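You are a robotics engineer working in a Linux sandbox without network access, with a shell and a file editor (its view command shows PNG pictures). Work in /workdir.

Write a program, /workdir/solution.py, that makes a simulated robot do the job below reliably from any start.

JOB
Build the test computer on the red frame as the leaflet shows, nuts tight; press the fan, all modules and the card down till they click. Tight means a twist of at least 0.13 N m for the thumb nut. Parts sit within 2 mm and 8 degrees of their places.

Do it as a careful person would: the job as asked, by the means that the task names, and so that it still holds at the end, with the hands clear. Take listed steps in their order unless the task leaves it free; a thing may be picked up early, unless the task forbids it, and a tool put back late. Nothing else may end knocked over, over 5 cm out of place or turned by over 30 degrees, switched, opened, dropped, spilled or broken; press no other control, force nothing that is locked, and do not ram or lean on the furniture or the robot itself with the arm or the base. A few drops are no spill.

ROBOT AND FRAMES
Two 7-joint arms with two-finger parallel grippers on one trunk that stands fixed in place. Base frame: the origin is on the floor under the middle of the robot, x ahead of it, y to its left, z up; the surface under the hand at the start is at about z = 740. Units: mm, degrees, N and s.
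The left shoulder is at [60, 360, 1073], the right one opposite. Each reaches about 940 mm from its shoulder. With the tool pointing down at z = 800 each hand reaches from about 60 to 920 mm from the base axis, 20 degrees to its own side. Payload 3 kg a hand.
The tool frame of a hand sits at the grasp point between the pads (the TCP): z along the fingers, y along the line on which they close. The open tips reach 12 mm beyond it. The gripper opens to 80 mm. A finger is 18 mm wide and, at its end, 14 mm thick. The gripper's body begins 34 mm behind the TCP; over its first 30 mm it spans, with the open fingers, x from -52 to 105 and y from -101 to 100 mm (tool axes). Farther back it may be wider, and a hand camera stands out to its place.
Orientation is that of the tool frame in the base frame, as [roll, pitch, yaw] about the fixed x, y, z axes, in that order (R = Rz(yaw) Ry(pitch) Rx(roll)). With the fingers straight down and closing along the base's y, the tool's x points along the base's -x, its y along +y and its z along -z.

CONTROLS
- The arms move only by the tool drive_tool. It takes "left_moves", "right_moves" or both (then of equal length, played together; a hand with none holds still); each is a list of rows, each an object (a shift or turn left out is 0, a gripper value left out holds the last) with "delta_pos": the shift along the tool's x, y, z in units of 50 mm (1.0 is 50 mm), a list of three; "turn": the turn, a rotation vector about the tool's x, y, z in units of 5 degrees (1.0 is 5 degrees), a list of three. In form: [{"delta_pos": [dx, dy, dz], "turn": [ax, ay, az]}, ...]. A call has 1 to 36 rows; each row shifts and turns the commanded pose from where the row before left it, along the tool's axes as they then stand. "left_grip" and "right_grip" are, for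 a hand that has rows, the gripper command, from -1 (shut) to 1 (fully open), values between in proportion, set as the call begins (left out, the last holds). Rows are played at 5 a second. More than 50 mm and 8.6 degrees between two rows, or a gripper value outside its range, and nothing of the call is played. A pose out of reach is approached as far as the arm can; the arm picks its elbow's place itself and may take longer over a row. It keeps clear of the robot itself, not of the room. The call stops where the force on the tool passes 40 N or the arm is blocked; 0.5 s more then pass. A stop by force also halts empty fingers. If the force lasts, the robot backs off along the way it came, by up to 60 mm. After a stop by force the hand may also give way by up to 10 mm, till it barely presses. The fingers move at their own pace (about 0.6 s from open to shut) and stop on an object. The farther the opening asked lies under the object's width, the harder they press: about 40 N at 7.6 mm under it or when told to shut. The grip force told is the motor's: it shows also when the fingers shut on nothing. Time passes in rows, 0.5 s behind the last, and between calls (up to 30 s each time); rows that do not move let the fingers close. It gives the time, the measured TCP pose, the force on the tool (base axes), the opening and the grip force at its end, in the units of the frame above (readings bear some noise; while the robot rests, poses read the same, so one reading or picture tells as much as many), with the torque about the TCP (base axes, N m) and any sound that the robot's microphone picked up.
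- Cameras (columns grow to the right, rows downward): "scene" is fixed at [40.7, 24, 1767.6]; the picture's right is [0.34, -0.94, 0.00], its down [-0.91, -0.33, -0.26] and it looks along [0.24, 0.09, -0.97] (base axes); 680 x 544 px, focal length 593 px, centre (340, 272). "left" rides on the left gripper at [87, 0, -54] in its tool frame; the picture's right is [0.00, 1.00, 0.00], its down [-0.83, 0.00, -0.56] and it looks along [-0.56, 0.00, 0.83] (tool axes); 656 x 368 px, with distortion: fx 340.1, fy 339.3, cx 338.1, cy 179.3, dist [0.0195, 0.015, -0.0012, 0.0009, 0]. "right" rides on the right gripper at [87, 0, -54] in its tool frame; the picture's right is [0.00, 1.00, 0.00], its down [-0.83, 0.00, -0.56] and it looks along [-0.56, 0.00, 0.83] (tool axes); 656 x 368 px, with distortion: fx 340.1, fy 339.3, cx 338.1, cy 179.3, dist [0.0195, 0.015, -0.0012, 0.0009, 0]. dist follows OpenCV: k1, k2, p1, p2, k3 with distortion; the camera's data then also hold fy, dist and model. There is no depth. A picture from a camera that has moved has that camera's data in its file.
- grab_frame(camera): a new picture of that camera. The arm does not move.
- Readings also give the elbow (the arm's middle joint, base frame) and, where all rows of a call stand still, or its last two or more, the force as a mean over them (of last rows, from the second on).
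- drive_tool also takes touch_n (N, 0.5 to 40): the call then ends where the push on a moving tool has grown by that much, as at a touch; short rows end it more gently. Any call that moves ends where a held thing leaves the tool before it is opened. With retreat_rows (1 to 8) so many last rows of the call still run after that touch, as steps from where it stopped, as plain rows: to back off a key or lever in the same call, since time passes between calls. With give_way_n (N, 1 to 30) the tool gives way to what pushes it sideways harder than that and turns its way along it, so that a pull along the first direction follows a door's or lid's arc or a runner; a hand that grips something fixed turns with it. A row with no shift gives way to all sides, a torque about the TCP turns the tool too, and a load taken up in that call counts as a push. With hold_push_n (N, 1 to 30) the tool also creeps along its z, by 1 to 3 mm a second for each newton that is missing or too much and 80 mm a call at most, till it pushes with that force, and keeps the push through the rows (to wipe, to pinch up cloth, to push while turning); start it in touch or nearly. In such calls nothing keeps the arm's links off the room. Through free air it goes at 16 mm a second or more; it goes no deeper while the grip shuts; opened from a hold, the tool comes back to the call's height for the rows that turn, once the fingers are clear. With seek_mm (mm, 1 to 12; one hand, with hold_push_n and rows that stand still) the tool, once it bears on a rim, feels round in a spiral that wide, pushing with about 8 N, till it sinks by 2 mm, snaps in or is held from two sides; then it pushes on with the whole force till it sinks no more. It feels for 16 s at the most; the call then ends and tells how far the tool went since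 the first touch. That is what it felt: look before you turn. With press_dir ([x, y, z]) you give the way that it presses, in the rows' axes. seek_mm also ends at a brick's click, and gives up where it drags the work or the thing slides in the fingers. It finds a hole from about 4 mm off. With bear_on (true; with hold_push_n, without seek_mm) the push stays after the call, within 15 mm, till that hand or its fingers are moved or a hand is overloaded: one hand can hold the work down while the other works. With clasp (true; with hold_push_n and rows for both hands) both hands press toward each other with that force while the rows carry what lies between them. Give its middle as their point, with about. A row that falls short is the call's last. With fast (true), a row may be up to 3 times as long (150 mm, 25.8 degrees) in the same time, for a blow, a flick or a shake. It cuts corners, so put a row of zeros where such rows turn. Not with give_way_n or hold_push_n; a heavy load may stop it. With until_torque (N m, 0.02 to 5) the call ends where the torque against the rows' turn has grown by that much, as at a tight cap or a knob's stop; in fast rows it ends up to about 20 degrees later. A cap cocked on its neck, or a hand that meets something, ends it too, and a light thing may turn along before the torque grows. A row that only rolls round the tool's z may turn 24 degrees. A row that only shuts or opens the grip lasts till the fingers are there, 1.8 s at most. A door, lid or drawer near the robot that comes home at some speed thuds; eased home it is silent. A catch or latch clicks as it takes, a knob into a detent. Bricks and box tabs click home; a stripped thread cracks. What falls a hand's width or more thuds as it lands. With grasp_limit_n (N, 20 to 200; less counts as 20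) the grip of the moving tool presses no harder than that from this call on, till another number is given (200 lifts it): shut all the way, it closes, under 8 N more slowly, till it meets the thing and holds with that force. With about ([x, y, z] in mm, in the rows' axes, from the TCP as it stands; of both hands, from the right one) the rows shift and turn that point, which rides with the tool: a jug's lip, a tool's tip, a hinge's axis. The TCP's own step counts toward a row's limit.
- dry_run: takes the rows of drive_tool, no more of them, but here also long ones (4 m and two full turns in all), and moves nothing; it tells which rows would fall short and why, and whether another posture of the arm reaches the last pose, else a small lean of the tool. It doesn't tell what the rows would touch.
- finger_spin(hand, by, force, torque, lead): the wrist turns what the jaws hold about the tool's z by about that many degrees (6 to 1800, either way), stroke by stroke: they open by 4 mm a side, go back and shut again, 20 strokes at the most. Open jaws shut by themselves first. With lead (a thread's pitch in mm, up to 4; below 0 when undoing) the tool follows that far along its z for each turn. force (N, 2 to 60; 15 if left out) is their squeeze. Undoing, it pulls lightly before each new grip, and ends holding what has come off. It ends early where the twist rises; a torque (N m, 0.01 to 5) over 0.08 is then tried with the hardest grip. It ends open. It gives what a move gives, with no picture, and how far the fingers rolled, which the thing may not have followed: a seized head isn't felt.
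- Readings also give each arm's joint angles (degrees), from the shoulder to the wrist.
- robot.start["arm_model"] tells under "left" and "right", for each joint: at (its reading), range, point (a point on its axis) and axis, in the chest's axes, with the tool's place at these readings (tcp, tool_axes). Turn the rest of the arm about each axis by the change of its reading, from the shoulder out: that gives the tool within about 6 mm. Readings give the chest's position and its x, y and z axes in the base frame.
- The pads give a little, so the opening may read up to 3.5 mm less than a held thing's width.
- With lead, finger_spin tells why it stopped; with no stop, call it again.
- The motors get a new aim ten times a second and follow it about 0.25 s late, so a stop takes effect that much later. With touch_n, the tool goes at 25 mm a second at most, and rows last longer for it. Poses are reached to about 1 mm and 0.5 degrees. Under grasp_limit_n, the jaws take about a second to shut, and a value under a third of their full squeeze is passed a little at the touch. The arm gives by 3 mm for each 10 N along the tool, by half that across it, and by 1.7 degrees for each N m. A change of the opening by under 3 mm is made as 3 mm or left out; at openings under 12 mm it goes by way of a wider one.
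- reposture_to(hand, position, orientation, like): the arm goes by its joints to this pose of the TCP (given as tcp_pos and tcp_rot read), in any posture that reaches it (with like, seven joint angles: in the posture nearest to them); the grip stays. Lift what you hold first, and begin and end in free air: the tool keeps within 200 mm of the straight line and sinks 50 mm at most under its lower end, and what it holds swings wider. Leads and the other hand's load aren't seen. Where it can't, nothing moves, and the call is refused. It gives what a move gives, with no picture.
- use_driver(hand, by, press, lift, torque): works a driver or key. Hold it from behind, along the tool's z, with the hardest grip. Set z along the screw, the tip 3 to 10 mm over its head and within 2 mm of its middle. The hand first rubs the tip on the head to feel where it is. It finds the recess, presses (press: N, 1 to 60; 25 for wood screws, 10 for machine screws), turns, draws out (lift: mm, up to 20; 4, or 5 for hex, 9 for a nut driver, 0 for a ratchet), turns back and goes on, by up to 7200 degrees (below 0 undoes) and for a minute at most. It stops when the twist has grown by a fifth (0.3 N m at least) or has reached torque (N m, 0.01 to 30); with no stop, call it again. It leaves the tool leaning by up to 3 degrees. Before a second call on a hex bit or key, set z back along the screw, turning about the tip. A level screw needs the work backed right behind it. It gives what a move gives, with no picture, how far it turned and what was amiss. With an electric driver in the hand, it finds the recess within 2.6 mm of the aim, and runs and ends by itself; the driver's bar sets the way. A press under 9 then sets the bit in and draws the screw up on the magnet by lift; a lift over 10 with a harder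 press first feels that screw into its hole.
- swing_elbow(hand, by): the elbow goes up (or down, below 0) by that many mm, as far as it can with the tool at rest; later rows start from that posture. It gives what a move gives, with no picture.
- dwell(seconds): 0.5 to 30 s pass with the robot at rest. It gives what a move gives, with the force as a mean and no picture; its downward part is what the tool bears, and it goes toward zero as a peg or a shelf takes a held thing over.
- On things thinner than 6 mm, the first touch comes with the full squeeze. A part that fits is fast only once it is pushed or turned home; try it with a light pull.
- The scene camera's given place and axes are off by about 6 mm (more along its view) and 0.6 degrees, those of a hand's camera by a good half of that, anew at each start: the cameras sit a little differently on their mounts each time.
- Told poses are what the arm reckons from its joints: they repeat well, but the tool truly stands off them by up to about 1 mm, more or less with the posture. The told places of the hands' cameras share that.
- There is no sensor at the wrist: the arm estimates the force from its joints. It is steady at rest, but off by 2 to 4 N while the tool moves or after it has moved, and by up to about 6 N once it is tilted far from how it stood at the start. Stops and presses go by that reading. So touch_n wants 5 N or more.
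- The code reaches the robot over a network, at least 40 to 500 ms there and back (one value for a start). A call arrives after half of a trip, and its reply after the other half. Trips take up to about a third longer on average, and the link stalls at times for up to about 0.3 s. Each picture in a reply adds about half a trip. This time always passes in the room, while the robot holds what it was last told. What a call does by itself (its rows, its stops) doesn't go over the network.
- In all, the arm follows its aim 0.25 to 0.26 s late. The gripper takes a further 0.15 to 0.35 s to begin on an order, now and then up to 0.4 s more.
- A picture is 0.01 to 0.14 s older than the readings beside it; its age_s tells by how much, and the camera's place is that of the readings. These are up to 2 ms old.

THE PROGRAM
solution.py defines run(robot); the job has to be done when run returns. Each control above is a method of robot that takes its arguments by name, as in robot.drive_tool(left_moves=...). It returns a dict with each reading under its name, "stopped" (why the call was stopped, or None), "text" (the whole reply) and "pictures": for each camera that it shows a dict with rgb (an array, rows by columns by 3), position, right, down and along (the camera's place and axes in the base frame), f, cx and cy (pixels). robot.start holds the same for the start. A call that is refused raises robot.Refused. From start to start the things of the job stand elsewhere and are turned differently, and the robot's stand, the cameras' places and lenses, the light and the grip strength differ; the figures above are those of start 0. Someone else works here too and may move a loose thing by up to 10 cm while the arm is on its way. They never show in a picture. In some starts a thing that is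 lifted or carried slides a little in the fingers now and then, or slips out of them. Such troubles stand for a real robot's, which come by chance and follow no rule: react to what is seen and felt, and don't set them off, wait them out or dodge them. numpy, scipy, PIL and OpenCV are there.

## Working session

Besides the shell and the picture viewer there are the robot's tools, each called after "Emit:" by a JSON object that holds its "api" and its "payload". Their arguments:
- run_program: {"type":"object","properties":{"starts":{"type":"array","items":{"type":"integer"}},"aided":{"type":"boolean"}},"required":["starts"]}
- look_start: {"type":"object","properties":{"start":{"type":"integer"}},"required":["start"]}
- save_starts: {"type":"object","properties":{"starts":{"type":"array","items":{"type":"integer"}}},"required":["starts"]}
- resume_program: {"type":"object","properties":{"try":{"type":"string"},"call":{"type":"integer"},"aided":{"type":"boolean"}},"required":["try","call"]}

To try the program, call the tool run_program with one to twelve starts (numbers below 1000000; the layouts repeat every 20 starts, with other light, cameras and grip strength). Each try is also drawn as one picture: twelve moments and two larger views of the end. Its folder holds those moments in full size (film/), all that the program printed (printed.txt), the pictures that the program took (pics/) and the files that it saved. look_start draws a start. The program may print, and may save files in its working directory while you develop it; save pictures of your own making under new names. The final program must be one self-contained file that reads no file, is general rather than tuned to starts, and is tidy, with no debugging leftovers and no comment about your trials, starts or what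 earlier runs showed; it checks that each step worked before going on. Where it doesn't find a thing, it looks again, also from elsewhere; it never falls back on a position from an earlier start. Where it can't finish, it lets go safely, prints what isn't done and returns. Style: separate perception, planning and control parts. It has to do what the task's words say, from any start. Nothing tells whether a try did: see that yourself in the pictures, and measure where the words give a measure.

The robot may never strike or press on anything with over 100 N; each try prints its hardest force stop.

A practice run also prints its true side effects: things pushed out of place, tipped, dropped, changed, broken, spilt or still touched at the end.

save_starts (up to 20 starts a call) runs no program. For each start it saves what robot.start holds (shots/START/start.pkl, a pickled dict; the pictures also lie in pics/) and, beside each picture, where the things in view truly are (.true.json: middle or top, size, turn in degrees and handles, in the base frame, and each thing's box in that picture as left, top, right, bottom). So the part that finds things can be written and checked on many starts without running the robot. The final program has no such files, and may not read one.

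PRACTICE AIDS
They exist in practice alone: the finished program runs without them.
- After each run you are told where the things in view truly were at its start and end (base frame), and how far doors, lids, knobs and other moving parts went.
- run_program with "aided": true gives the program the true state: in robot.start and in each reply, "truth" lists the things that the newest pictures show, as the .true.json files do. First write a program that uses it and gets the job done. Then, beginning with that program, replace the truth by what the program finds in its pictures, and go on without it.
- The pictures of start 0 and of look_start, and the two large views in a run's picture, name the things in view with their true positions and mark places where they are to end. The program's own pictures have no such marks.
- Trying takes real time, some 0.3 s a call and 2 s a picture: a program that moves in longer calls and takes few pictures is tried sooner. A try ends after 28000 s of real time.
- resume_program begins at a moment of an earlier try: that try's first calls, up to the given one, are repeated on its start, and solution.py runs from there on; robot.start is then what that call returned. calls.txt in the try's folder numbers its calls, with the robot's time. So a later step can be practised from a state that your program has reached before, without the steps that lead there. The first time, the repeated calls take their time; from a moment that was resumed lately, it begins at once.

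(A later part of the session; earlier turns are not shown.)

```bash
cd /workdir; cat src/25_parts.py src/27_hand.py src/38_tracking.py; cat dev/hooks.py
```

```text
# The parts, each in the axes that it has in the finished computer: x toward the drive's
# slot, y toward the memory modules, z up.
CORNERS = [(-1, 1), (1, 1), (-1, -1), (1, -1)]
HOLES = [(78.0 * i, 78.0 * j) for i, j in CORNERS]


def at_corners(half, solid):
    return [piece for i, j in CORNERS for piece in solid(half * i, half * j)]


# The frame's origin lies on its top, in the middle of the four studs.
FRAME = Shape(
    box((-96.65, 152.65), 94.65, (-4.5, 0), "red"),
    at_corners(78, lambda x, y: cylinder(x, y, 2, (0, 10.5), "hole", False) + cylinder(x, y, 1.8, (10.5, 20), "metal")),
    socket(130, 0, 7.4, 53.5, (0, 16), "black"))
SPACER = Shape(cylinder(0, 0, 6, 6, "white"), cylinder(0, 0, 2.1, 6.02, "hole"))
NUT = Shape(cylinder(0, 0, 10, (-5, 5), "gold"), cylinder(0, 0, 5, (-10, -5), "gold"),
            cylinder(0, 0, 2.0, (-10.02, 5.02), "hole"))
BOARD = Shape(
    box(85, 85, (-1.6, 0), "blue"),
    at_corners(78, lambda x, y: cylinder(x, y, 4.7, (-0.1, 0.02), "ring") + cylinder(x, y, 2.3, (-0.1, 0.04), "hole")),
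    box(68, around(64, 3.8), (0, 7.3), "gold"), box(68, around(44, 3.8), (0, 7.3), "gold"),
    box((-85, -63), (6, 32), (0, 26), "metal"), box((-85, -63), (-20, 4), (0, 22), "metal"),
    box((-85, -63), (-41, -23), (0, 28), "metal"),
    box(around(-10, 17), around(-6, 17), (0, 2.4), "white"),
    box((-31, -29), around(-6, 21.2), (0, 5.7), "black"), box((9, 11), around(-6, 21.2), (0, 5.7), "black"),
    [piece for x in ((-29, -22), (2, 9)) for y in ((-27.2, -25.2), (13.2, 15.2))
     for piece in box(x, y, (0, 5.7), "black", False)],
    cylinder(-42, -6, 1.6, (0, 16.5), "gold"), cylinder(22, -6, 1.6, (0, 16.5), "gold"),
    [piece for y in range(-18, 23, 10)
     for piece in cylinder(42, y, 3, (0, 7.2), "black", False) + cylinder(42, y, 2.9, (7.2, 7.4), "metal")],
    box((54, 74), (-8, 12), (0, 0.8), "black"), box((-50, -42), (22, 30), (0, 0.8), "black"),
    box((-55, -45), (-57, -47), (0, 0.8), "black"), box((4, 12), (-52, -44), (0, 0.8), "black"),
    socket(-24, -44, 12.3, 3.8, (0, 7.4), "black"), socket(52, -42, 26, 6.1, (0, 10), "metal"),
    socket(-15, -72, 28, 3.4, (0, 7), "black"))
PROCESSOR = Shape(box(18.9, 18.9, (0, 1.6), "green"), box(15.7, 15.7, (1.6, 4.7), "metal"))
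SINK = Shape(
    box(25, 25, (0, 24), "metal"), box(39, 7, (0, 2.7), "metal"),
    cylinder(-32, 0, 2.3, (-0.02, 2.72), "hole"), cylinder(32, 0, 2.3, (-0.02, 2.72), "hole"),
    at_corners(20, lambda x, y: cylinder(x, y, 1.6, (24, 31), "metal", False)))
FAN = Shape(box(25, 25, (0, 15), "black"), cylinder(0, 0, 7.5, (14, 15.02), "white"),
            at_corners(20, lambda x, y: cylinder(x, y, 1.9, (-0.02, 15.02), "hole")))
CELL = Shape([(np.array([[-10, -1.6, 0], [10, 1.6, 20]], float), 1, MATERIAL_NAMES.index("steel"), True)])
MEMORY = Shape(box(63, 2.8, (8, 31.5), "green"), box(66.5, 0.7, (0, 31), "green"))
DRIVE = Shape(box(3.5, 50, (0, 70), "black"))
POWER = Shape(box(26, 0.8, (17.5, 40), "gold"), box(26, 5, (8, 17.5), "white"), box(23, 3.5, (0, 8), "white"),
              [piece for x in (-16, 0, 16) for piece in box(around(x, 5), 5.4, (22, 34.5), "black")])
CARD = Shape(box(42, 0.9, (7, 52), "red"), box(25, 0.9, (0, 7), "gold"),
             box((-42, -22), 7, (32, 48), "metal"), box(7.8, 2, (20, 35.6), "black"))

# The work mat with what is fixed on it, in the axes of the frame as that stands on it at first.
MAT = Shape(box((-322, 378), (-190, 120), (-18, -10), "grey"), box(1500, 1500, (-80, -18), "hole", False))
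HOLDERS = Shape(
    socket(208, 35, 6.3, 70, (-10, 5), "grey"), socket(254, 35, 6.3, 70, (-10, 5), "grey"),
    socket(310, 40, 6.8, 53.3, (-10, 5), "grey"), socket(353, -10, 4.7, 13.2, (-10, 0.7), "grey"),
    socket(253, -87, 45.3, 4.1, (-10, 6), "grey"), socket(266, -153, 29.2, 8.2, (-10, 5.4), "grey"),
    [piece for x in (-180, -280) for piece in box(around(x, 3), (-38, 82), (-10, -3), "grey", False)],
    box(around(-282, 12), around(-135, 12), (-10, -3), "grey", False), cylinder(367, 110, 6, (-10, -7), "metal", False))
FRAME_TOP = 758.0  # the frame on the mat on the table

# The room behind the mat in which the leaflet leans, and that round an arm's column and shoulder.
LEAFLET = Shape(box((-310, 400), (0, 400), (-20, 340), "hole", False))
LEAFLET_POSE = shift(0, 152, -18) @ turn("x", -36.4)
COLUMN = Shape(*[cylinder(0, 0, radius, z, "white") for radius, z in ((104, (-350, -225)), (88, (-225, -75)), (130, 75))])
# The hand, in the tool's axes.
WIDEST = 80.0


def on_finger(side, gap, pieces):
    return [solid for x, across, *rest in pieces
            for solid in box(x, sorted(side * (gap / 2 + y) for y in across), *rest)]


@functools.lru_cache(64)
def fingers(gap):
    slices = [(9, 14, (3, 12)), (9.5, 14.5, (-4, 3)), (10, 18, (-10, -4)), (10.5, 22, (-18, -10)), (10.5, 26, (-34, -18))]
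    return Shape(*[on_finger(side, gap, [(x, (0, y), z, "black", False) for x, y, z in slices]) for side in (-1, 1)])


@functools.lru_cache(64)
def finger_cloud(gap):
    return fingers(gap).surface(3.5)


# The gripper's body, the camera on its bracket, and the wrist.
PALM = Shape(*[box(x, y, z, "white", False) for x, y, z in [
    (17, 101, (-44, -34)), (30, 101, (-100, -44)), ((-52, -30), 20, (-78, -38)), ((30, 80), 14, (-100, -60)),
    ((86, 104), 16, (-85, -44)), ((74, 114), 16, (-85, -58)), (50, 50, (-260, -100)), ((-72, 0), (-78, 0), (-165, -115))]])
PALM_CLOUD = PALM.surface(7.0)

# The sides of the open fingertips that the hand's camera sees.
FINGER_FACES = [Shape(on_finger(side, WIDEST, [
    ((8.98, 9), (1.5, 9.2), (-4, 9.3), "black", True), ((8.98, 9), (9.2, 14.3), (-4, 9.3), "white", True),
    ((8.98, 9), (-2, 1.5), (-7, 9.3), "black", False), ((8.98, 9), (1.5, 9.2), (-7, -4), "black", False),
    ((8.98, 9), (9.2, 14.3), (-7, -4), "white", False)])) for side in (-1, 1)]
# ----------------------------------------------------------------------------
# Perception, third part: following things from near by
# ----------------------------------------------------------------------------

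def seen_in(shot, body, others):
    trace = Trace(shot, body, [*others, *shot.riders])
    trace.search(2)
    return agreement([trace])


def spun_like(part, pose):
    """A round part's pose, turned about its axis to be as near to another pose as can be."""
    axis = part.pose[:3, 2] * (-1 if part.kind is SPACERS and part.pose[:3, 2] @ pose[:3, 2] < 0 else 1)
    return frame_from(pose[:3, 1], axis, part.pose[:3, 3]) if abs(axis @ pose[:3, 1]) < 0.5 else part.pose


def refit_holders(shot, scene):
    """Corrects the pose of the holders, which show better than the thin parts in them, and so that of these."""
    standing = [(part, scene.stand_of(part)) for part in scene.loose if part.kind.thin]
    fit(scene.holders, [shot], np.array([3, 3, 0.4, 0.05, 0.05, 0.3]), scene.bodies, (14, 6, 3, 2))
    for part, stand in standing:
        if stand is not None:
            part.pose = scene.holders.pose @ stand


def relocate(part, shot, scene, anew=True):
    """Corrects a loose part's pose from a near shot and its earlier ones, and tells whether the shot shows it."""
    others, start, shots = [body for body in scene.bodies if body is not part], part.pose, [shot, *part.shots[:2]]
    if scene.stand_of(part) is not None and part.kind.thin:
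        refit_holders(shot, scene)
        play = 0.3 if part.kind is CELLS else 1.5
        fit(part, [shot], np.array([play, play, 0.2, 1.5, 1.5, 1.5]), others, (5, 3, 2))
    elif scene.stand_of(part) is not None:
        fit(part, shots, np.array([3, 3, 0.4, 0.3, 0.3, 3]), others, (12, 5, 3, 2))
    elif not anew:
        fit(part, shots, np.array([2, 2, 2, 4, 4, 4]), others, (5, 3, 2))
    else:
        score, guess = best_guess([part], shots, others, 10)
        if part.kind.round or score < SURE:
            rival = best_guess(guesses_at(part.kind, part.middle, shot.eye, scene), shots, others, 10, 4)
            guess = rival[1] if rival[0] > score + 0.03 else guess
        part.pose = guess.pose
    if level(part, scene):
        fit(part, shots, np.array([2, 2, 0.2, 0.1, 0.1, 6]), others, (4, 2, 2))
        level(part, scene)
    if part.kind.round:
        part.pose = spun_like(part, start)
    part.shots = shots
    return seen_in(shot, part, others) > (SEEN if anew and part.score < SURE else SEEN / 2)


def pinched(pose, pinch):
    """The pose, in the tool's axes, into which the closing fingers push a part."""
    point, across = apply(pose, pinch.pose[:3, 3]), pose[:3, :3] @ pinch.pose[:3, 1]
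    return shift(point[0], 0, point[2]) @ aligning(across, Y * np.sign(across[1])) @ shift(*-point) @ pose


def refit_held(held, shot):
    """Corrects a held part's pose in the tool's axes, and tells whether the shot shows it."""
    shots, start = [shot.seen_from_tool()], held.pose
    if fit(held, shots, np.array([1.2, 0.3, 0.6, 0.5, 2.5, 0.5]), reaches=(6, 3, 2)) < 0.45 and held.kind is not CELLS:
        pivot = np.array([0, 0, 6.0])
        guesses = [Part(held.kind, shift(*pivot) @ turn("y", angle) @ shift(*-pivot) @ start) for angle in range(-40, 41, 8)]
        scores = [Trace(shots[0], guess, shots[0].riders).sweep(36) for guess in guesses]
        for i in np.argsort(scores)[-3:]:
            score = fit(guesses[i], shots, np.array([6, 0.3, 4, 0.5, 8, 0.5]), reaches=(36, 8, 4, 2))
            if score > seen_in(shots[0], held, []) + 0.08:
                held.pose = guesses[i].pose
    return seen_in(shots[0], held, []) > SEEN - 0.05


def refit_base(base, shots, scene):
    """Corrects the pose of the frame or of a part on it, and tells whether the last shot shows it."""
    start = base.pose
    if seen_in(shots[-1], base, scene.bodies) < 0.55:
        others, best = [scene.holders, *scene.loose], (0, None)
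        for reaches in ((12, 5, 3, 2), (40, 16, 8, 4, 2)):
            moved = Body(base.shape, start)
            score = fit(moved, shots[-1:], np.array([12, 12, 0.2, 0.1, 0.1, 4]), others, reaches)
            best = max(best, (score, moved.pose), key=lambda entry: entry[0])
        if best[0] > seen_in(shots[-1], base, others) + 0.1:
            base.pose, shots = best[1], shots[-1:]
            scene.move_computer(base.pose @ inverse(start), base)
    start = base.pose
    fit(base, shots, np.array([1.5, 1.5, 0.4, 0.1, 0.1, 0.7]), scene.bodies, (6, 3, 2))
    scene.move_computer(base.pose @ inverse(start), base)
    return seen_in(shots[-1], base, scene.bodies) > SEEN


def sits(part, shot, scene):
    """Whether a shot shows a part in its seat on the computer."""
    found = refit_base(scene.frame if part.kind is BOARDS else scene.landmark, [shot], scene)
    seen = Part(part.kind, part.pose)
    score = fit(seen, [shot], np.array([0.8, 0.8, 2.5, 2, 2, 2]), scene.bodies, (6, 4, 2))
    off = seen.middle - part.middle
    return found and score > SEEN - 0.05 and np.linalg.norm(off[:2]) < 1.8 and -3.5 < off[2] < 2 and seen.tilt < part.tilt + 5


def take_stock(shots, scene, held):
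    """Brings the loose parts up to date: those that the shots no longer show go, and missing ones are sought."""
    for part in list(scene.loose):
        near = [shot for shot in best_shots(shots, part.middle, part.kind.spot) if shot.shows(part.cloud).mean() > 0.9]
        others = [body for body in scene.bodies if body is not part]
        if near and (part.score < SURE or evidence(part, near, others) < SEEN - 0.08):
            scene.loose.remove(part)
    view = TopView(shots, scene)
    for kind, count in KIT.items():
        missing = count - sum(part.kind is kind for part in (*scene.loose, *scene.built, *held))
        if missing > 0:
            scene.loose += find_parts(kind, missing, shots, view, scene)
# ---- dev hooks (not in the final program) ----
import pickle,time,traceback,os
from PIL import Image
LOG=open('log.txt','w');G=dict(calls=0,n=0,t0=time.time(),depth=0)
np.set_printoptions(precision=1,suppress=True,linewidth=200)
def log(*a): print('%4d %4.0f'%(G['calls'],G['R']['clock']),' '*G['depth'],*a,file=LOG,flush=True)
NAMES={'nylon spacer':SPACERS,'thumb nut':NUTS,'blue main board':BOARDS,'processor':PROCESSORS,'alloy heat sink':SINKS,'test drive':DRIVES,'clock cell':CELLS,'cooler fan':FANS,'green memory module':MEMORIES,'power module':POWERS,'network card':CARDS}
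def truth(part):
    t=[x for x in G['R'].get('truth') or [] if NAMES.get(x['name']) is getattr(part,'kind',0)]
    if not t: return ''
    t=min(t,key=lambda x:np.linalg.norm(np.array(x['centre'])-part.middle));return 'TRUE%s t%s y%s'%(np.array(t['centre'])-part.middle,t['tilt'],t['yaw'])
def draw(shot,bodies,others=(),zoom=(480,320),pad=25):
    T=[Trace(shot,b,list(others)+list(bodies)+shot.riders) for b in bodies]
    px=np.concatenate([shot.project(apply(t.body.pose,t.local)) for t in T])
    if len(px): lo=np.maximum(px.min(0)-pad,0).astype(int);hi=np.minimum(px.max(0)+pad,shot.size).astype(int)
    else: lo,hi=np.zeros(2,int),shot.size
    zoom=min(zoom[0]/(hi-lo)[0],zoom[1]/(hi-lo)[1])
    im=(np.clip(shot.raw*shot.lens.balance,0,1)**0.75*255).astype('uint8')[lo[1]:hi[1],lo[0]:hi[0]]
    im=cv2.resize(im,None,fx=zoom,fy=zoom,interpolation=cv2.INTER_CUBIC)
    for t in T:
        if not len(t.local): continue
        t.search(2);e=t.errors()[0];p=(shot.project(apply(t.body.pose,t.local))-lo+0.5)*zoom-0.5
        for q,ee,w,wo in zip(p,e,t.weight,t.worth):
            cv2.circle(im,(int(round(q[0])),int(round(q[1]))),1,(0,255,0) if abs(ee)<1 and w>0.3*wo else (255,0,255),-1 if wo>0.5 else 1)
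    return im
def show(tag,shot,bodies,others=(),**k):
    Image.fromarray(draw(shot,bodies,others,**k)).save('d%04d_%s.jpg'%(G['calls'],tag.replace(' ','')),quality=88)
def nm(b): return b.kind.name.split()[-1] if hasattr(b,'kind') else 'frame'
class Count:
    def __init__(s,r,start): s.r=r;s.start=start;s.Refused=r.Refused
    def __getattr__(s,n):
        def f(**k):
            G['calls']+=1
            try: r=getattr(s.r,n)(**k)
            except s.r.Refused as e: log('REFUSED',n,str(e)[:150]);raise
            ex=[l for l in r['text'].split('\n') if not l.startswith(('clock','left_','right_','chest','left joints','right joints','truth','stops so far')) and 'by as much as was asked' not in l and n!='grab_frame']
            G['R'].update(r)
            if ex: log('!',n,[l[:130] for l in ex])
            return r
        return f
def around_(owner,name):
    def deco(h):
        f=owner[name] if isinstance(owner,dict) else getattr(owner,name)
        static=not isinstance(owner,dict) and isinstance(owner.__dict__[name],staticmethod)
        w=lambda *a,**k:h(f,*a,**k)
        if isinstance(owner,dict): owner[name]=w
        else: setattr(owner,name,staticmethod(w) if static else w)
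    return deco
GL=globals()
@around_(GL,'calibrate')
def _(f,lens,shots,level):
    r=f(lens,shots,level);log('calib %.2f %.2f'%r,difference(lens.offset,np.eye(4)),level.pose[:3,3],'%.2f'%bearing(level.pose[:3,0]),len(shots));return r
@around_(GL,'take_stock')
def _(f,shots,scene,held):
    dump('stock%04d'%G['calls'],(shots,scene,held));old=list(scene.loose);f(shots,scene,held)
    log('stock -',[nm(p) for p in old if p not in scene.loose],'+',' '.join('%s(%d,%d t%d s%d)'%(nm(p),*p.middle[:2],p.tilt,p.score*100) for p in scene.loose if p not in old),'n',len(scene.loose)+len(scene.built)+len(held))
@around_(GL,'relocate')
def _(f,part,shot,scene,anew=True):
    if DUMP: dump('reloc%04d'%G['calls'],(part,shot,scene,anew))
    p=part.pose;r=f(part,shot,scene,anew);log('reloc',nm(part),'%.2f'%seen_in(shot,part,scene.bodies),difference(part.pose,p),'t%d'%part.tilt,truth(part));show('r_'+nm(part),shot,[part],scene.bodies);return r
@around_(GL,'refit_held')
def _(f,held,shot):
    if DUMP: dump('held%04d'%G['calls'],(held,shot))
    p=held.pose;r=f(held,shot);h=shot.seen_from_tool();log('held %.2f'%seen_in(h,held,[]),difference(held.pose,p),held.pose[:3,3]);show('h_'+nm(held),h,[held]);return r
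@around_(GL,'refit_base')
def _(f,base,shots,scene):
    if DUMP: dump('base%04d'%G['calls'],(base,shots,scene))
    p=base.pose;r=f(base,shots,scene);d=difference(base.pose,p);log('base',nm(base),'%.2f'%seen_in(shots[-1],base,scene.bodies),d[[0,1,2,5]],'total',difference(scene.frame.pose,scene.mat.pose)[[0,1,2,5]]);show('b_'+nm(base),shots[-1],[base],scene.bodies,zoom=(800,450));return r
@around_(GL,'sits')
def _(f,part,shot,scene):
    if DUMP: dump('seat%04d'%G['calls'],(part,shot,scene))
    r=f(part,shot,scene);p=Part(part.kind,part.pose);s=fit(p,[shot],np.array([0.8,0.8,2.5,2,2,2]),scene.bodies,(6,4,2));log('sits',r,'%.2f'%s,p.middle-part.middle,'t%.1f'%p.tilt,truth(part));show('s_'+nm(p),shot,[p],scene.bodies);return r
@around_(Handler,'take')
def _(f,s,part,plan):
    t=part.pose@plan.grip.pose;log('take',nm(part),part.middle,'t%d'%part.tilt,plan.arm.side,'cost %.1f lean %d open %d'%(plan.cost,lean_of(t),plan.opening),'rest'*(plan.rest is not None),'handover'*(plan.meeting is not None));return f(s,part,plan)
@around_(Handler,'close_on')
def _(f,arm,part,grip):
    try: return f(arm,part,grip)
    finally: log('closed gap',G.get('shut'),difference(arm.pose,part.pose@grip.pose)[:3],'F',arm.reading('force'))
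def off(s,arm,step,p):
    q=p@arm.held.pose;m=step.kind.shape.bounds.mean(0)*(1,1,0);d=min((difference(q@shift(*m),s.scene.seat(step)@a@shift(*m)) for a in step.kind.alike),key=lambda d:np.linalg.norm(d[3:]))
    return '(%.1f %.1f|%.1f %.1f %.2f)'%tuple(d[[0,1,3,4,5]])
def state(arm):
    s,step=G['b'].fitter,G['step']
    return ('left %.1f '%s.left_to_go(arm,step)+off(s,arm,step,arm.pose) if arm.held else str(arm.pose[:3,3]))+' F%s gap %.1f'%(arm.reading('force'),arm.gap)
for n_ in ('touch_down','bear','relieve'):
    @around_(Arm,n_)
    def _(f,arm,*a,n_=n_):
        c=G['calls'];b=state(arm);f(arm,*a)
        if G['calls']>c: log(n_,G['calls']-c,*([b.split('F')[0],'->'] if n_=='touch_down' else []),state(arm))
@around_(Fitter,'entered')
def _(f,s,arm,step,goal):
    r=f(s,arm,step,goal)
    if G.get('seek'): log('after seek',r,state(arm))
    G['seek']=False;return r
@around_(Arm,'drive')
def _(f,arm,rows,gap=None,**k):
    r=f(arm,rows,gap,**k);G['seek']='seek_mm' in k
    if 'until_torque' in k: log('stroke',r,state(arm),arm.reading('ft_torque').tolist())
    return r
@around_(Arm,'set_gap')
def _(f,arm,gap):
    f(arm,gap)
    if gap==0: G['shut']=arm.gap
@around_(Fitter,'screw')
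def _(f,s,arm,step):
    if SCREW: return f(s,arm,step)
    return True
@around_(Fitter,'secure')
def _(f,s,step):
    p=s.placed;f(s,step)
    if step.fastening: sits(p,s.arm.look(),s.scene)
    if not SCREW and step.kind is NUTS: p.pose=raised(s.scene.seat(step),4.4)
@around_(Builder,'advance')
def _(f,s,step,attempt):
    try: return f(s,step,attempt)
    except Trouble as t: log('TROUBLE',type(t).__name__,t);raise
@around_(Builder,'recover')
def _(f,s,t):
    try: return f(s,t)
    except Trouble as t: log('TROUBLE in recovery',t);raise
class P(pickle.Pickler):
    def persistent_id(s,o):
        if isinstance(o,(Kind,Shape,Pinch)):
            return IDS.get(id(o))
    def reducer_override(s,o):
        if isinstance(o,Shot):
            d=dict(o.__dict__);d['raw']=(d['raw']*255+.5).astype('uint8') if d['raw'].dtype!=np.uint8 else d['raw'];return (dict,(dict(d,_cls='Shot'),))
        if isinstance(o,(Body,Lens,Scene,Shape)): return (dict,(dict(o.__dict__,_cls=type(o).__name__),))
        return NotImplemented
OBJ={k:v for k,v in GL.items() if isinstance(v,(Kind,Shape))};IDS={id(v):k for k,v in OBJ.items()}
def dump(name,o):
    import gzip
    with gzip.open(name+'.pk','wb',1) as f: P(f).dump(o)
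def load(path):
    import gzip
    u=pickle.Unpickler.__new__(type('U',(pickle.Unpickler,),{'persistent_load':lambda s,k:OBJ[k]}));u.__init__(gzip.open(path));memo={}
    def fix(o):
        if id(o) in memo: return memo[id(o)][0]
        if isinstance(o,dict) and '_cls' in o:
            n=object.__new__(GL[o['_cls']]);memo[id(o)]=n,o;n.__dict__.update({k:fix(v) for k,v in o.items() if k!='_cls'})
            if isinstance(n,Shot): n.raw=n.raw.astype(np.float32)/255
            return n
        return type(o)(map(fix,o)) if isinstance(o,(list,tuple)) else o
    return fix(u.load())
@around_(Builder,'do')
def _(f,s,step):
    i=STEPS.index(step);G['step']=step
    if i<G.get('first',0) or i>LAST or i in SKIP: return
    for p in s.scene.loose: p.shots=[]
    dump('state%02d'%i,(i,G['calls'],s.scene,[(a.lens,a.mount,a.parked) for a in s.arms],[G['R'][k] for k in KEEP]))
    log('=== step',i,step.kind.name,'real %d'%(time.time()-G['t0']));G['depth']=1
    try: return f(s,step)
    finally: G['depth']=0
KEEP=['arm_model']
@around_(Surveyor,'survey')
def _(f,s):
    if not RESUME: return f(s)
    G['first'],G['calls'],sc,A,_=load(RESUME);s.scene.__dict__.update(sc.__dict__)
    for a,(l,m,p) in zip(s.arms,A): a.lens,a.mount,a.parked=l,m,p
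def run(robot):
    st=dict(robot.start)
    if RESUME:
        st=pickle.load(open(os.path.dirname(RESUME)+'/start.pkl','rb'));pics=st['pictures'];st.update(robot.start);st['pictures']=pics
    pickle.dump(st,open('start.pkl','wb'));G['R']=dict(st)
    try:
        b=Builder(Count(robot,st));G['b']=b;b.build();log('END real %d'%(time.time()-G['t0']))
    except Exception: log(traceback.format_exc());raise
```

```bash
cd /workdir; cat src/56_grasping.py
```

```text
# ----------------------------------------------------------------------------
# Planning, third part: how a part gets from where it lies to its seat
# ----------------------------------------------------------------------------

ON_ITS_SIDE = 12  # the cost of each quarter turn by which a part that is set down still has to be righted


class Grip:
    """A pinch with the tool's pose in the part's axes."""

    def __init__(self, pinch, pose, cost):
        self.pinch, self.pose, self.cost = pinch, pose, cost
        self.openings = [min(max(pinch.width + spare, 13), WIDEST) for spare in (13, 6)]
        self.release = min(max(pinch.width + 2.5, 12.5), WIDEST)


def grips(part):
    """The grips from above on a part as it lies, the best first."""
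    found, twists = [], [turn("y", tilt) @ turn("z", flip) for tilt in np.arange(-180, 180, 7.5) for flip in (0, 180)]
    for pinch, twist in itertools.product(part.kind.pinches, twists):
        tool = backed(part.pose @ pinch.pose @ twist, pinch.depth)
        if tool[2, 2] < -0.67 and abs(tool[2, 1]) < 0.45:
            lean, upward = lean_of(tool), unit(UP - tool[:3, 1] * tool[2, 1])
            askew = min(angle_between(tool[:3, 2], sense * axis) for axis in part.pose[:3, :3].T for sense in (1, -1))
            leeway = max(lean / 9, askew / 6.5 * part.kind.thin, np.linalg.norm(part.pose[2, :3] * pinch.leeway))
            for lift in np.arange(0, 1.6 + leeway, 1.5):
                pose = inverse(part.pose) @ shift(*lift * upward) @ tool
                found.append(Grip(pinch, pose, pinch.cost + 0.4 * lift + (lean / 25) ** 2 + 4 * tool[2, 1] ** 2))
    return sorted(found, key=lambda grip: grip.cost)


def righting(kind, grip):
    """The cost and the tool's pitch for setting a part down as upright as it can be left.

    A round part may be let go while it still leans, as it then tips over by itself.
    """
    best, hand = (np.inf, None), np.r_[finger_cloud(round(grip.openings[1])), PALM_CLOUD + (0, 0, 3)]
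    for pitch in np.arange(-45, 48, 3.75):
        tool = turn("y", pitch) @ DOWN
        part = Part(kind, tool @ inverse(grip.pose))
        quarters = round(part.tilt / 90) if kind.round else int(kind.thin)
        lean = part.slope if kind.thin else abs(part.tilt - 90 * quarters)
        cost = ON_ITS_SIDE * quarters + (lean / 8) ** 2
        if cost < best[0] and lean < (21 if kind.round else 8):
            if apply(tool, hand)[:, 2].min() > part.cloud[:, 2].min() + 0.5:
                best = cost, pitch
    return best


def ways_down(part):
    """The grips with which a part can be set down, each with the cost and the tool's pitch for that."""
    options = [(*righting(part.kind, grip), grip) for grip in grips(part)
               if abs((part.pose @ grip.pose)[2, 1]) < 0.15 or not part.kind.round or abs(part.tilt - 90) > 70]
    return sorted((option for option in options if option[0] < np.inf), key=lambda option: option[0] + option[2].cost)


class Plan:
    """Who takes a part with which grip and opening, and where it is to go.

    It goes to its seat, or else to a pose on the mat (rest), or else to a pose in the air (meeting), where the
    other hand goes on by a second plan.
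    """

    def __init__(self, cost, arm=None, grip=None, opening=None, rest=None, meeting=None, second=None):
        self.cost, self.arm, self.grip, self.opening = cost, arm, grip, opening
        self.rest, self.meeting, self.second = rest, meeting, second


class Planner:
    def __init__(self, navigator):
        self.scene, self.arms, self.strain = navigator.scene, navigator.arms, navigator.strain
        self.failed = []  # arms and tool poses with which a part could not be taken

    @staticmethod
    def crowding(tool, gap, obstacles, least=0.3):
        """From 0 for a hand with room to infinity for one that would touch something."""
        free = hand_room(tool, gap, obstacles)
        return np.inf if free < least else 0.8 * max(2 - free, 0) + 0.1 * max(6 - free, 0)

    def taking(self, arm, part, grip, obstacles=None):
        """The cost of taking a part, and the opening to come with."""
        tool, obstacles = part.pose @ grip.pose, obstacles or self.scene.obstacles(part)
        closing = hand_room(tool, grip.pinch.width, obstacles)
        if closing < 0.2:
            return np.inf, None
        cost = grip.cost + 2 * max(1.5 - closing, 0) + self.strain(arm, tool) + 0.7 * arm.parked
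        for other, pose in self.failed:
            step = difference(tool, pose)
            cost += (np.linalg.norm(step[:3]) < 20) * (3 * (other is arm) + 2 * (np.linalg.norm(step[3:]) < 20))
        if cost < np.inf:
            cost += 0.5 * self.strain(arm, backed(tool, HOVER))
        if cost < np.inf and hand_room(tool, grip.openings[1], [part]) > 0.3:
            crowding, opening = min((self.crowding(tool, opening, obstacles) + extra, opening)
                                    for opening, extra in zip(grip.openings, (0, 0.8)))
            if crowding < np.inf and all(hand_room(backed(tool, back), opening, obstacles) > 1 for back in (25, HOVER)):
                return cost + crowding, opening
        return np.inf, None

    def seating(self, arm, grip, step, start=None, part=None, slack=0):
        """The cost of putting a part in its seat, and the turn in which it goes there."""
        seat, options = self.scene.seat(step), []
        for alike in step.kind.alike:
            tool = seat @ alike @ grip.pose
            lean = angle_between(tool[:3, 2], -seat[:3, 2])
            if lean <= grip.pinch.lean + slack * (grip.pinch.lean > 0):
                twist = 0 if start is None else np.linalg.norm(difference(tool, start)[3:]) / 200
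                options.append(((lean / 12) ** 2 + twist, alike, tool))
        best = np.inf, None
        for cost, alike, tool in sorted(options, key=lambda option: option[0]):
            if cost < best[0]:
                cost += self.strain(arm, tool)
            if cost < best[0] - 0.2:
                cost += self.crowding(tool, grip.pinch.width - 1, self.scene.obstacles(part), -0.5)
            if cost < best[0] - 0.2 and self.strain(arm, raised(tool, HOVER)) < np.inf:
                best = cost, alike
        turning = self.strain(arm, seat @ shift(z=15) @ turn("z", 90) @ DOWN) if step.fastening == "screw" else 0
        return best[0] + turning, best[1]

    def plan(self, part, step):
        """The best way to get a part into its seat, or a step nearer to it."""
        best = self.direct(part, step)
        if best.cost > 12 and part.kind.thin:
            best = min(best, self.hand_over(part, step), key=lambda plan: plan.cost)
        if best.cost > (25 if part.kind.thin else 12):
            best = min(best, self.set_down(part, step), key=lambda plan: plan.cost)
        return best

    def direct(self, part, step):
        best = Plan(np.inf)
        usable = [grip for grip in grips(part)
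                  if min(lean_of(alike @ grip.pose) for alike in part.kind.alike) <= grip.pinch.lean]
        for tried, grip in enumerate(usable):
            if grip.cost + 0.02 * tried >= best.cost - 0.3:
                break
            for arm in self.arms:
                cost, opening = self.taking(arm, part, grip)
                if cost < best.cost - 0.2:
                    cost += self.seating(arm, grip, step, part.pose @ grip.pose, part)[0]
                    best = min(best, Plan(cost, arm, grip, opening), key=lambda plan: plan.cost)
        return best

    def regrip(self, arm, part):
        """How to take hold of a part in its seat, to press or turn it."""
        best, obstacles = Plan(np.inf), self.scene.obstacles(part)
        for grip in grips(part):
            if grip.pinch.cost == 0 and lean_of(grip.pose) <= min(grip.pinch.lean, 8):
                tool, opening = part.pose @ grip.pose, grip.openings[1]
                if hand_room(tool, opening, obstacles) < 0.3:
                    opening = grip.pinch.width + 2.5
                cost = grip.cost + self.strain(arm, tool) + np.linalg.norm(difference(tool, arm.pose)[3:]) / 100
                cost += self.crowding(tool, opening, obstacles, -1.5)
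                best = min(best, Plan(cost, arm, grip, opening), key=lambda plan: plan.cost)
        return best

    def free_places(self, part):
        """Places on the mat with room for a part, the best first."""
        points = apply(self.scene.mat.pose, [(x, y, -10) for x in range(-300, 361, 15) for y in range(-170, 101, 15)])
        obstacles = self.scene.obstacles(part, self.scene.mat)
        size = part.shape.radius if part.kind.round else np.median(np.diff(part.shape.bounds, axis=0)) / 2
        free = np.min([body.distance(points + (0, 0, z)) for body in obstacles for z in (8, 30)], 0) - size
        edge = np.min([points[:, :2] - points[:, :2].min(0), points[:, :2].max(0) - points[:, :2]], (0, 2))
        reach = np.array([np.linalg.norm((points - arm.kinematics.shoulder)[:, :2], axis=1) for arm in self.arms])
        usable = (free > 14) & (edge + 8 > size) & ((reach > 340) & (reach < 680)).any(0)
        order = np.argsort(np.linalg.norm(points - part.middle, axis=1) / 15 - np.minimum(free, 50))
        places = []
        for point in points[order][usable[order]]:
            if len(places) < 8 and all(np.linalg.norm(point - other) > 50 for other in places):
                places.append(point)
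        return places

    def resting(self, arm, part, grip, pitch, places, sequel=lambda rest: 0):
        """The cost of setting a part down, with that of what is to follow, and its pose as it is let go."""
        best, obstacles = (np.inf, None), self.scene.obstacles(part)
        for rank, point in enumerate(places):
            for yaw in yaws(30):
                rest = Part(part.kind, yaw @ turn("y", pitch) @ DOWN @ inverse(grip.pose))
                rest.pose = shift(*point - (*rest.middle[:2], rest.cloud[:, 2].min())) @ rest.pose
                tool = rest.pose @ grip.pose
                cost = 0.3 * rank + self.strain(arm, tool)
                if cost < best[0] - 0.3 and room(rest.cloud, self.scene.obstacles(part, self.scene.mat)) < 6:
                    continue
                if cost < best[0] - 0.3:
                    cost += self.crowding(tool, grip.openings[1], obstacles) + self.strain(arm, raised(tool, HOVER))
                if cost < best[0] - 0.3:
                    best = min(best, (cost + sequel(rest), rest.pose), key=lambda entry: entry[0])
            if best[0] < 0.3 * rank + 3:
                break
        return best

    def way_back(self, arm):
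        """A pose in which the held part can be let go."""
        part, grip = Part(arm.held.kind, arm.home), arm.grip
        tool = part.pose @ grip.pose
        if self.strain(arm, tool) + self.crowding(tool, grip.openings[1], self.scene.obstacles(), -1) < np.inf:
            return part.pose
        return self.resting(arm, part, grip, righting(part.kind, grip)[1] or 0, self.free_places(part))[1]

    def onward(self, part, step, stance):
        """Arms and grips that bring a part on from the way it rests, each with the cost of what follows."""
        if part.kind.thin:
            return [(giver, grip, second.cost) for giver, taker in itertools.permutations(self.arms)
                    for second in self.seconds(taker, part, step) if lean_of(second.grip.pose) < 1
                    for grip in grips(stance)[:16] if self.apart(grip, second.grip)]
        if stance.tilt > 45:
            return [(arm, grip, 0) for cost, _, grip in ways_down(stance) for arm in self.arms
                    if cost < ON_ITS_SIDE * round(stance.tilt / 90)]
        tops = grips(stance)[:12]
        seatings = [min(self.seating(arm, grip, step, part=part)[0] for grip in tops[:2]) for arm in self.arms]
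        return [(arm, grip, cost) for grip in tops for arm, cost in zip(self.arms, seatings)]

    def sequel(self, part, step):
        """A function that tells how hard it is to go on with a part once it has been set down in some pose."""
        ways = {}

        def cost_after(rest):
            later = Part(part.kind, rest.pose)
            later.pose = settled(later, self.scene)
            stance = tuple(np.round(later.pose[2, :3]))
            if stance not in ways:
                ways[stance] = self.onward(part, step, later)
            for arm, grip, more in ways[stance]:
                cost = more + self.taking(arm, later, grip, self.scene.obstacles(part))[0] - grip.cost
                if cost < 8:
                    return cost / 2
            return np.inf

        return cost_after

    def set_down(self, part, step):
        """A way to put a part on the mat, where it is more upright or easier to reach."""
        best, places, sequel = Plan(np.inf), self.free_places(part), self.sequel(part, step)
        for cost, pitch, grip in ways_down(part) if places else ():
            if 6 + cost + grip.cost >= best.cost - 4:
                break
            for arm in self.arms:
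                taking, opening = self.taking(arm, part, grip)
                if 6 + cost + taking < best.cost - 2:
                    more, rest = self.resting(arm, part, grip, pitch, places, sequel)
                    best = min(best, Plan(6 + cost + taking + more, arm, grip, opening, rest), key=lambda plan: plan.cost)
        return best

    def seconds(self, taker, part, step):
        """Plans for an arm to take a part by its top from the other hand and to seat it, the best first."""
        plans = [Plan(grip.cost + self.seating(taker, grip, step, part=part)[0], taker, grip, grip.openings[0])
                 for grip in grips(Part(part.kind, np.eye(4)))
                 if lean_of(grip.pose) <= grip.pinch.lean and grip.cost < grip.pinch.cost + 0.4]
        return sorted((plan for plan in plans if plan.cost < np.inf), key=lambda plan: plan.cost)

    def hand_over(self, part, step):
        """A way for one hand to lift a thin part and for the other to take it by its top."""
        best = Plan(np.inf)
        for giver, taker in itertools.permutations(self.arms):
            seconds = self.seconds(taker, part, step)
            for grip in grips(part):
                if 8 + grip.cost >= best.cost - 1:
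                    break
                cost, opening = self.taking(giver, part, grip)
                for second in seconds:
                    if 8 + cost + second.cost < best.cost - 0.5 and self.apart(grip, second.grip):
                        more, meeting = self.meeting(giver, grip, taker, second.grip)
                        if 8 + cost + second.cost + more < best.cost:
                            best = Plan(8 + cost + second.cost + more, giver, grip, opening, meeting=meeting, second=second)
        return best

    @staticmethod
    def apart(first, second):
        """Whether two hands on one part keep clear of each other, also as the second comes and the first goes."""
        return all(hand_room(backed(second.pose, coming), second.openings[0],
                             hand_bodies(backed(first.pose, going), first.openings[1])) > 4
                   for coming, going in ((0, 0), (20, 0), (HOVER, 0), (0, 20), (0, HOVER)))

    def meeting(self, giver, first, taker, second):
        """The cost of the best pose in the air for a part that both hands hold, each leaning in from its own side."""
        a, b = first.pose[:3, 2], second.pose[:3, 2]
        across = unit(taker.kinematics.shoulder - giver.kinematics.shoulder)
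        middle = (giver.kinematics.shoulder + taker.kinematics.shoulder) / 2
        upright = frame_from(across, -UP, (0, 0, 0)) @ inverse(frame_from(a - b, a + b, first.pose[:3, 3]))
        best = np.inf, None
        for ahead, yaw, roll, pitch in itertools.product((400, 330), (0, -25, 25), (0, -18, 18), (0, -25, 25)):
            pose = shift(middle[0] + ahead, middle[1], CARRYING_HEIGHT + 50) @ turn([roll, pitch, yaw]) @ upright
            cost = (abs(yaw) + abs(roll) + abs(pitch)) / 60
            for (arm, grip), back in itertools.product(((giver, first), (taker, second)), (0, 2 * HOVER)):
                if cost < best[0]:
                    cost += 0.5 * self.strain(arm, backed(pose @ grip.pose, back))
            if cost < best[0] and min(hand_room(pose @ grip.pose, 20, self.scene.obstacles()) for grip in (first, second)) > 7:
                best = cost, pose
        return best
```

```bash
cd /workdir; for s in 126 122; do echo "#### $s"; awk '/=== step 13/,/=== step 15/' runs/031_start$s/log.txt | grep -vE "reloc|stock| base | held " | cut -c1-190; done; cat dev/mk
```

```text
#### 126
 260  422  === step 13 memory module real 554
 260  422   take module [ 561.4 -180.3  763.9] t0 right cost 2.1 lean 0 open 18  
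 269  438   closed gap 4.8 [-0.2 -0.   0.1] F [-1.   0.8  1.2]
 282  458   touch_down 1 left 10.0 (-0.1 0.2|0.1 -0.1 -0.38)  -> left 4.7 (0.5 0.4|-0.0 0.0 -0.38) F[-0.9  0.7  1.1] gap 4.8
 291  470   bear 9 left 0.9 (0.8 0.9|0.8 -0.7 -0.39) F[-4.6 -4.  36.4] gap 4.8
 292  471   ! drive_tool ['stopped in row 2 (right hand): the force on the tool passed its limit at 45 N (the readings are from after the stop); the commande']
 299  480   bear 7 left 0.9 (1.5 1.2|1.2 -1.3 -0.30) F[-6.4 -2.7 36.1] gap 4.8
 300  481   ! drive_tool ['stopped in row 2 (right hand): the force on the tool passed its limit at 49 N (the readings are from after the stop); the commande']
 308  491   bear 8 left 0.5 (1.8 1.5|1.6 -1.9 -0.31) F[-5.3 -1.4 36.9] gap 4.8
 309  492   ! drive_tool ['stopped in row 2 (right hand): the force on the tool passed its limit at 54 N (the readings are from after the stop); the commande']
 310  493   relieve 1 left 0.8 (1.8 1.0|1.6 -1.8 -0.31) F[-4.6 -2.1  0.1] gap 4.8
 313  497   TROUBLE Trouble the memory module does not get fast
 315  498   sits True 0.60 [-0.2 -0.1 -0.5] t0.5 TRUE[-0.5  0.3 -2.4] t2 y-90.0
 319  506   closed gap 4.8 [ 1.4  3.8 30. ] F [-0.8  0.9  0. ]
 319  506   TROUBLE Lost something is in the way to the memory module
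 327  516   sits True 0.62 [ 0.4  0.  -0.6] t0.8 TRUE[ 0.6  0.3 -2.3] t2 y-90.0
 331  524   closed gap 4.8 [-0.4 -0.2  0. ] F [-2.7 -0.6  0.6]
 338  533   ! drive_tool ['heard: snap']
 338  533   bear 7 left 1.5 (0.4 1.5|0.5 -0.7 0.03) F[-2.2  1.5 28.9] gap 4.8
 341  536   relieve 3 left 1.8 (-1.1 0.4|0.4 -0.2 0.07) F[-0.6  2.1  4.4] gap 4.8
 345  541   sits True 0.65 [-0.1  0.4  1.2] t0.4 TRUE[-0.5 -0.   0.5] t0 y-90.0
 345  541  === step 14 memory module real 846
 345  541   take module [ 560.8 -225.8  764.1] t0 right cost 3.6 lean 0 open 18  
 355  557   closed gap 4.8 [-0.5  0.2 -0.7] F [-1.   0.7  0.5]
 364  574   touch_down 1 left 10.5 (0.3 0.0|0.2 -0.1 0.05)  -> left 5.0 (1.0 0.9|0.2 -0.1 0.05) F[-0.1  1.1 -0.1] gap 4.8
 370  581   bear 6 left 4.1 (2.1 2.0|0.6 -0.5 0.15) F[-3.4 -1.  23.1] gap 4.8
 374  586   bear 4 left 2.0 (1.6 1.9|0.9 -0.7 0.05) F[-5.6 -4.  36.5] gap 4.8
 375  587   ! drive_tool ['stopped in row 2 (right hand): the force on the tool passed its limit at 44 N (the readings are from after the stop); the commande']
 383  597   bear 8 left 1.8 (2.1 2.2|1.4 -1.4 0.04) F[-6.  -2.3 36.3] gap 4.8
 384  598   ! drive_tool ['stopped in row 2 (right hand): the force on the tool passed its limit at 51 N (the readings are from after the stop); the commande']
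 392  608   bear 8 left 1.5 (2.7 2.5|1.9 -2.1 0.02) F[-4.7  0.1 36.2] gap 4.8
 393  610   ! drive_tool ['stopped in row 2 (right hand): the force on the tool passed its limit at 58 N (the readings are from after the stop); the commande']
 394  611   relieve 1 left 1.8 (2.4 2.1|1.9 -2.0 0.02) F[-3.9 -1.3 -0.9] gap 4.8
 397  615   TROUBLE Trouble the memory module does not get fast
 399  616   sits True 0.67 [ 0.7 -0.3  0. ] t1.4 TRUE[-0.   0.5 -0.7] t3 y-90.0
 408  629   closed gap 4.8 [-0.1  0.1  0.1] F [ 0.4 -0.6 -2.4]
 418  642   bear 10 left 0.9 (1.1 1.1|0.8 -1.2 -0.06) F[-0.7  0.6 37.2] gap 4.8
 419  643   ! drive_tool ['stopped in row 2 (right hand): the force on the tool passed its limit at 45 N (the readings are from after the stop); the commande']
 427  653   bear 8 left 0.7 (2.1 1.5|1.3 -2.1 -0.08) F[-2.8 -2.  36.6] gap 4.8
 428  654   ! drive_tool ['stopped in row 2 (right hand): the force on the tool passed its limit at 47 N (the readings are from after the stop); the commande']
 435  663   ! drive_tool ['heard: snap']
 435  663   bear 7 left -1.4 (2.6 2.1|1.4 -2.8 0.00) F[-2.4  0.8 30.4] gap 5.0
 438  667   relieve 3 left -0.9 (0.9 0.9|1.3 -2.3 0.02) F[1.3 1.5 1.1] gap 4.9
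 442  671   sits True 0.54 [-0.4  0.4  1.3] t0.9 TRUE[-0.2  0.3  1.1] t1 y-90.0
 442  671  === step 15 drive real 1222
#### 122
 245  381  === step 13 memory module real 552
 245  381   take module [ 510.3 -129.8  763.7] t0 right cost 2.1 lean 0 open 18  
 253  396   closed gap 4.6 [-0.3  0.3  0.5] F [-0.8 -0.5  1. ]
 266  416   touch_down 1 left 10.4 (-0.4 0.1|0.1 0.2 -0.16)  -> left 5.5 (0.4 0.3|0.1 0.2 -0.16) F[-0.7  0.7 -1. ] gap 4.6
 272  423   bear 6 left 2.0 (1.0 0.7|0.6 -0.2 -0.16) F[-1.5 -0.1 17.2] gap 4.6
 278  430   bear 6 left 0.4 (1.3 1.3|0.9 -0.6 -0.17) F[-3.2 -0.4 36.2] gap 4.6
 279  430   ! drive_tool ['heard: snap', 'stopped in row 2 (right hand): the force on the tool passed its limit at 42 N (the readings are from after the stop); the commande']
 283  434   sits True 0.71 [0.3 0.4 1.6] t0.7 TRUE[-0.2  0.4  1.2] t1 y-90.0
 283  434  === step 14 memory module real 684
 283  434   take module [ 511.  -176.1  764.3] t0 right cost 3.5 lean 0 open 18  
 291  446   closed gap 4.6 [-0.2  0.1  0. ] F [-1.2 -0.3  1.1]
 302  464   touch_down 1 left 10.2 (0.2 -0.1|-0.0 -0.2 -0.24)  -> left 2.4 (0.4 0.4|-0.1 -0.2 -0.24) F[-2.9 -2.3  1.4] gap 4.6
 308  471   ! drive_tool ['heard: snap']
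 308  471   bear 6 left -0.8 (0.8 1.4|0.6 -0.8 -0.24) F[-7.5 -4.2 30.7] gap 4.6
 311  474   relieve 3 left -0.4 (-0.7 0.3|0.4 -0.4 -0.34) F[-2.1 -2.   4.9] gap 4.6
 315  478   sits True 0.69 [0.1 0.2 1.1] t0.3 TRUE[-0.   0.5  1.4] t0 y-90.0
 315  478  === step 15 drive real 778
#!/bin/bash
# mk [SCREW=0] [LAST=4] [SKIP=5,6] [RESUME=runs/x/stateNN.pk] [DUMP=0] [EXTRA=file]: builds solution.py with the dev hooks
cd /workdir; SCREW=1;LAST=99;SKIP=;RESUME=;DUMP=1;EXTRA=
for a in "$@"; do eval "$a"; done
[ -n "$RESUME" ] && RESUME=$(realpath $RESUME)
echo "SCREW=$SCREW;LAST=$LAST;SKIP=[$SKIP];RESUME='$RESUME';DUMP=$DUMP" > /tmp/flags.py
dev/build.sh solution.py /tmp/flags.py dev/hooks.py $EXTRA; python3 -m pyflakes solution.py 2>/dev/null | grep -i undefined; python3 -c "import ast;ast.parse(open('solution.py').read())"
```

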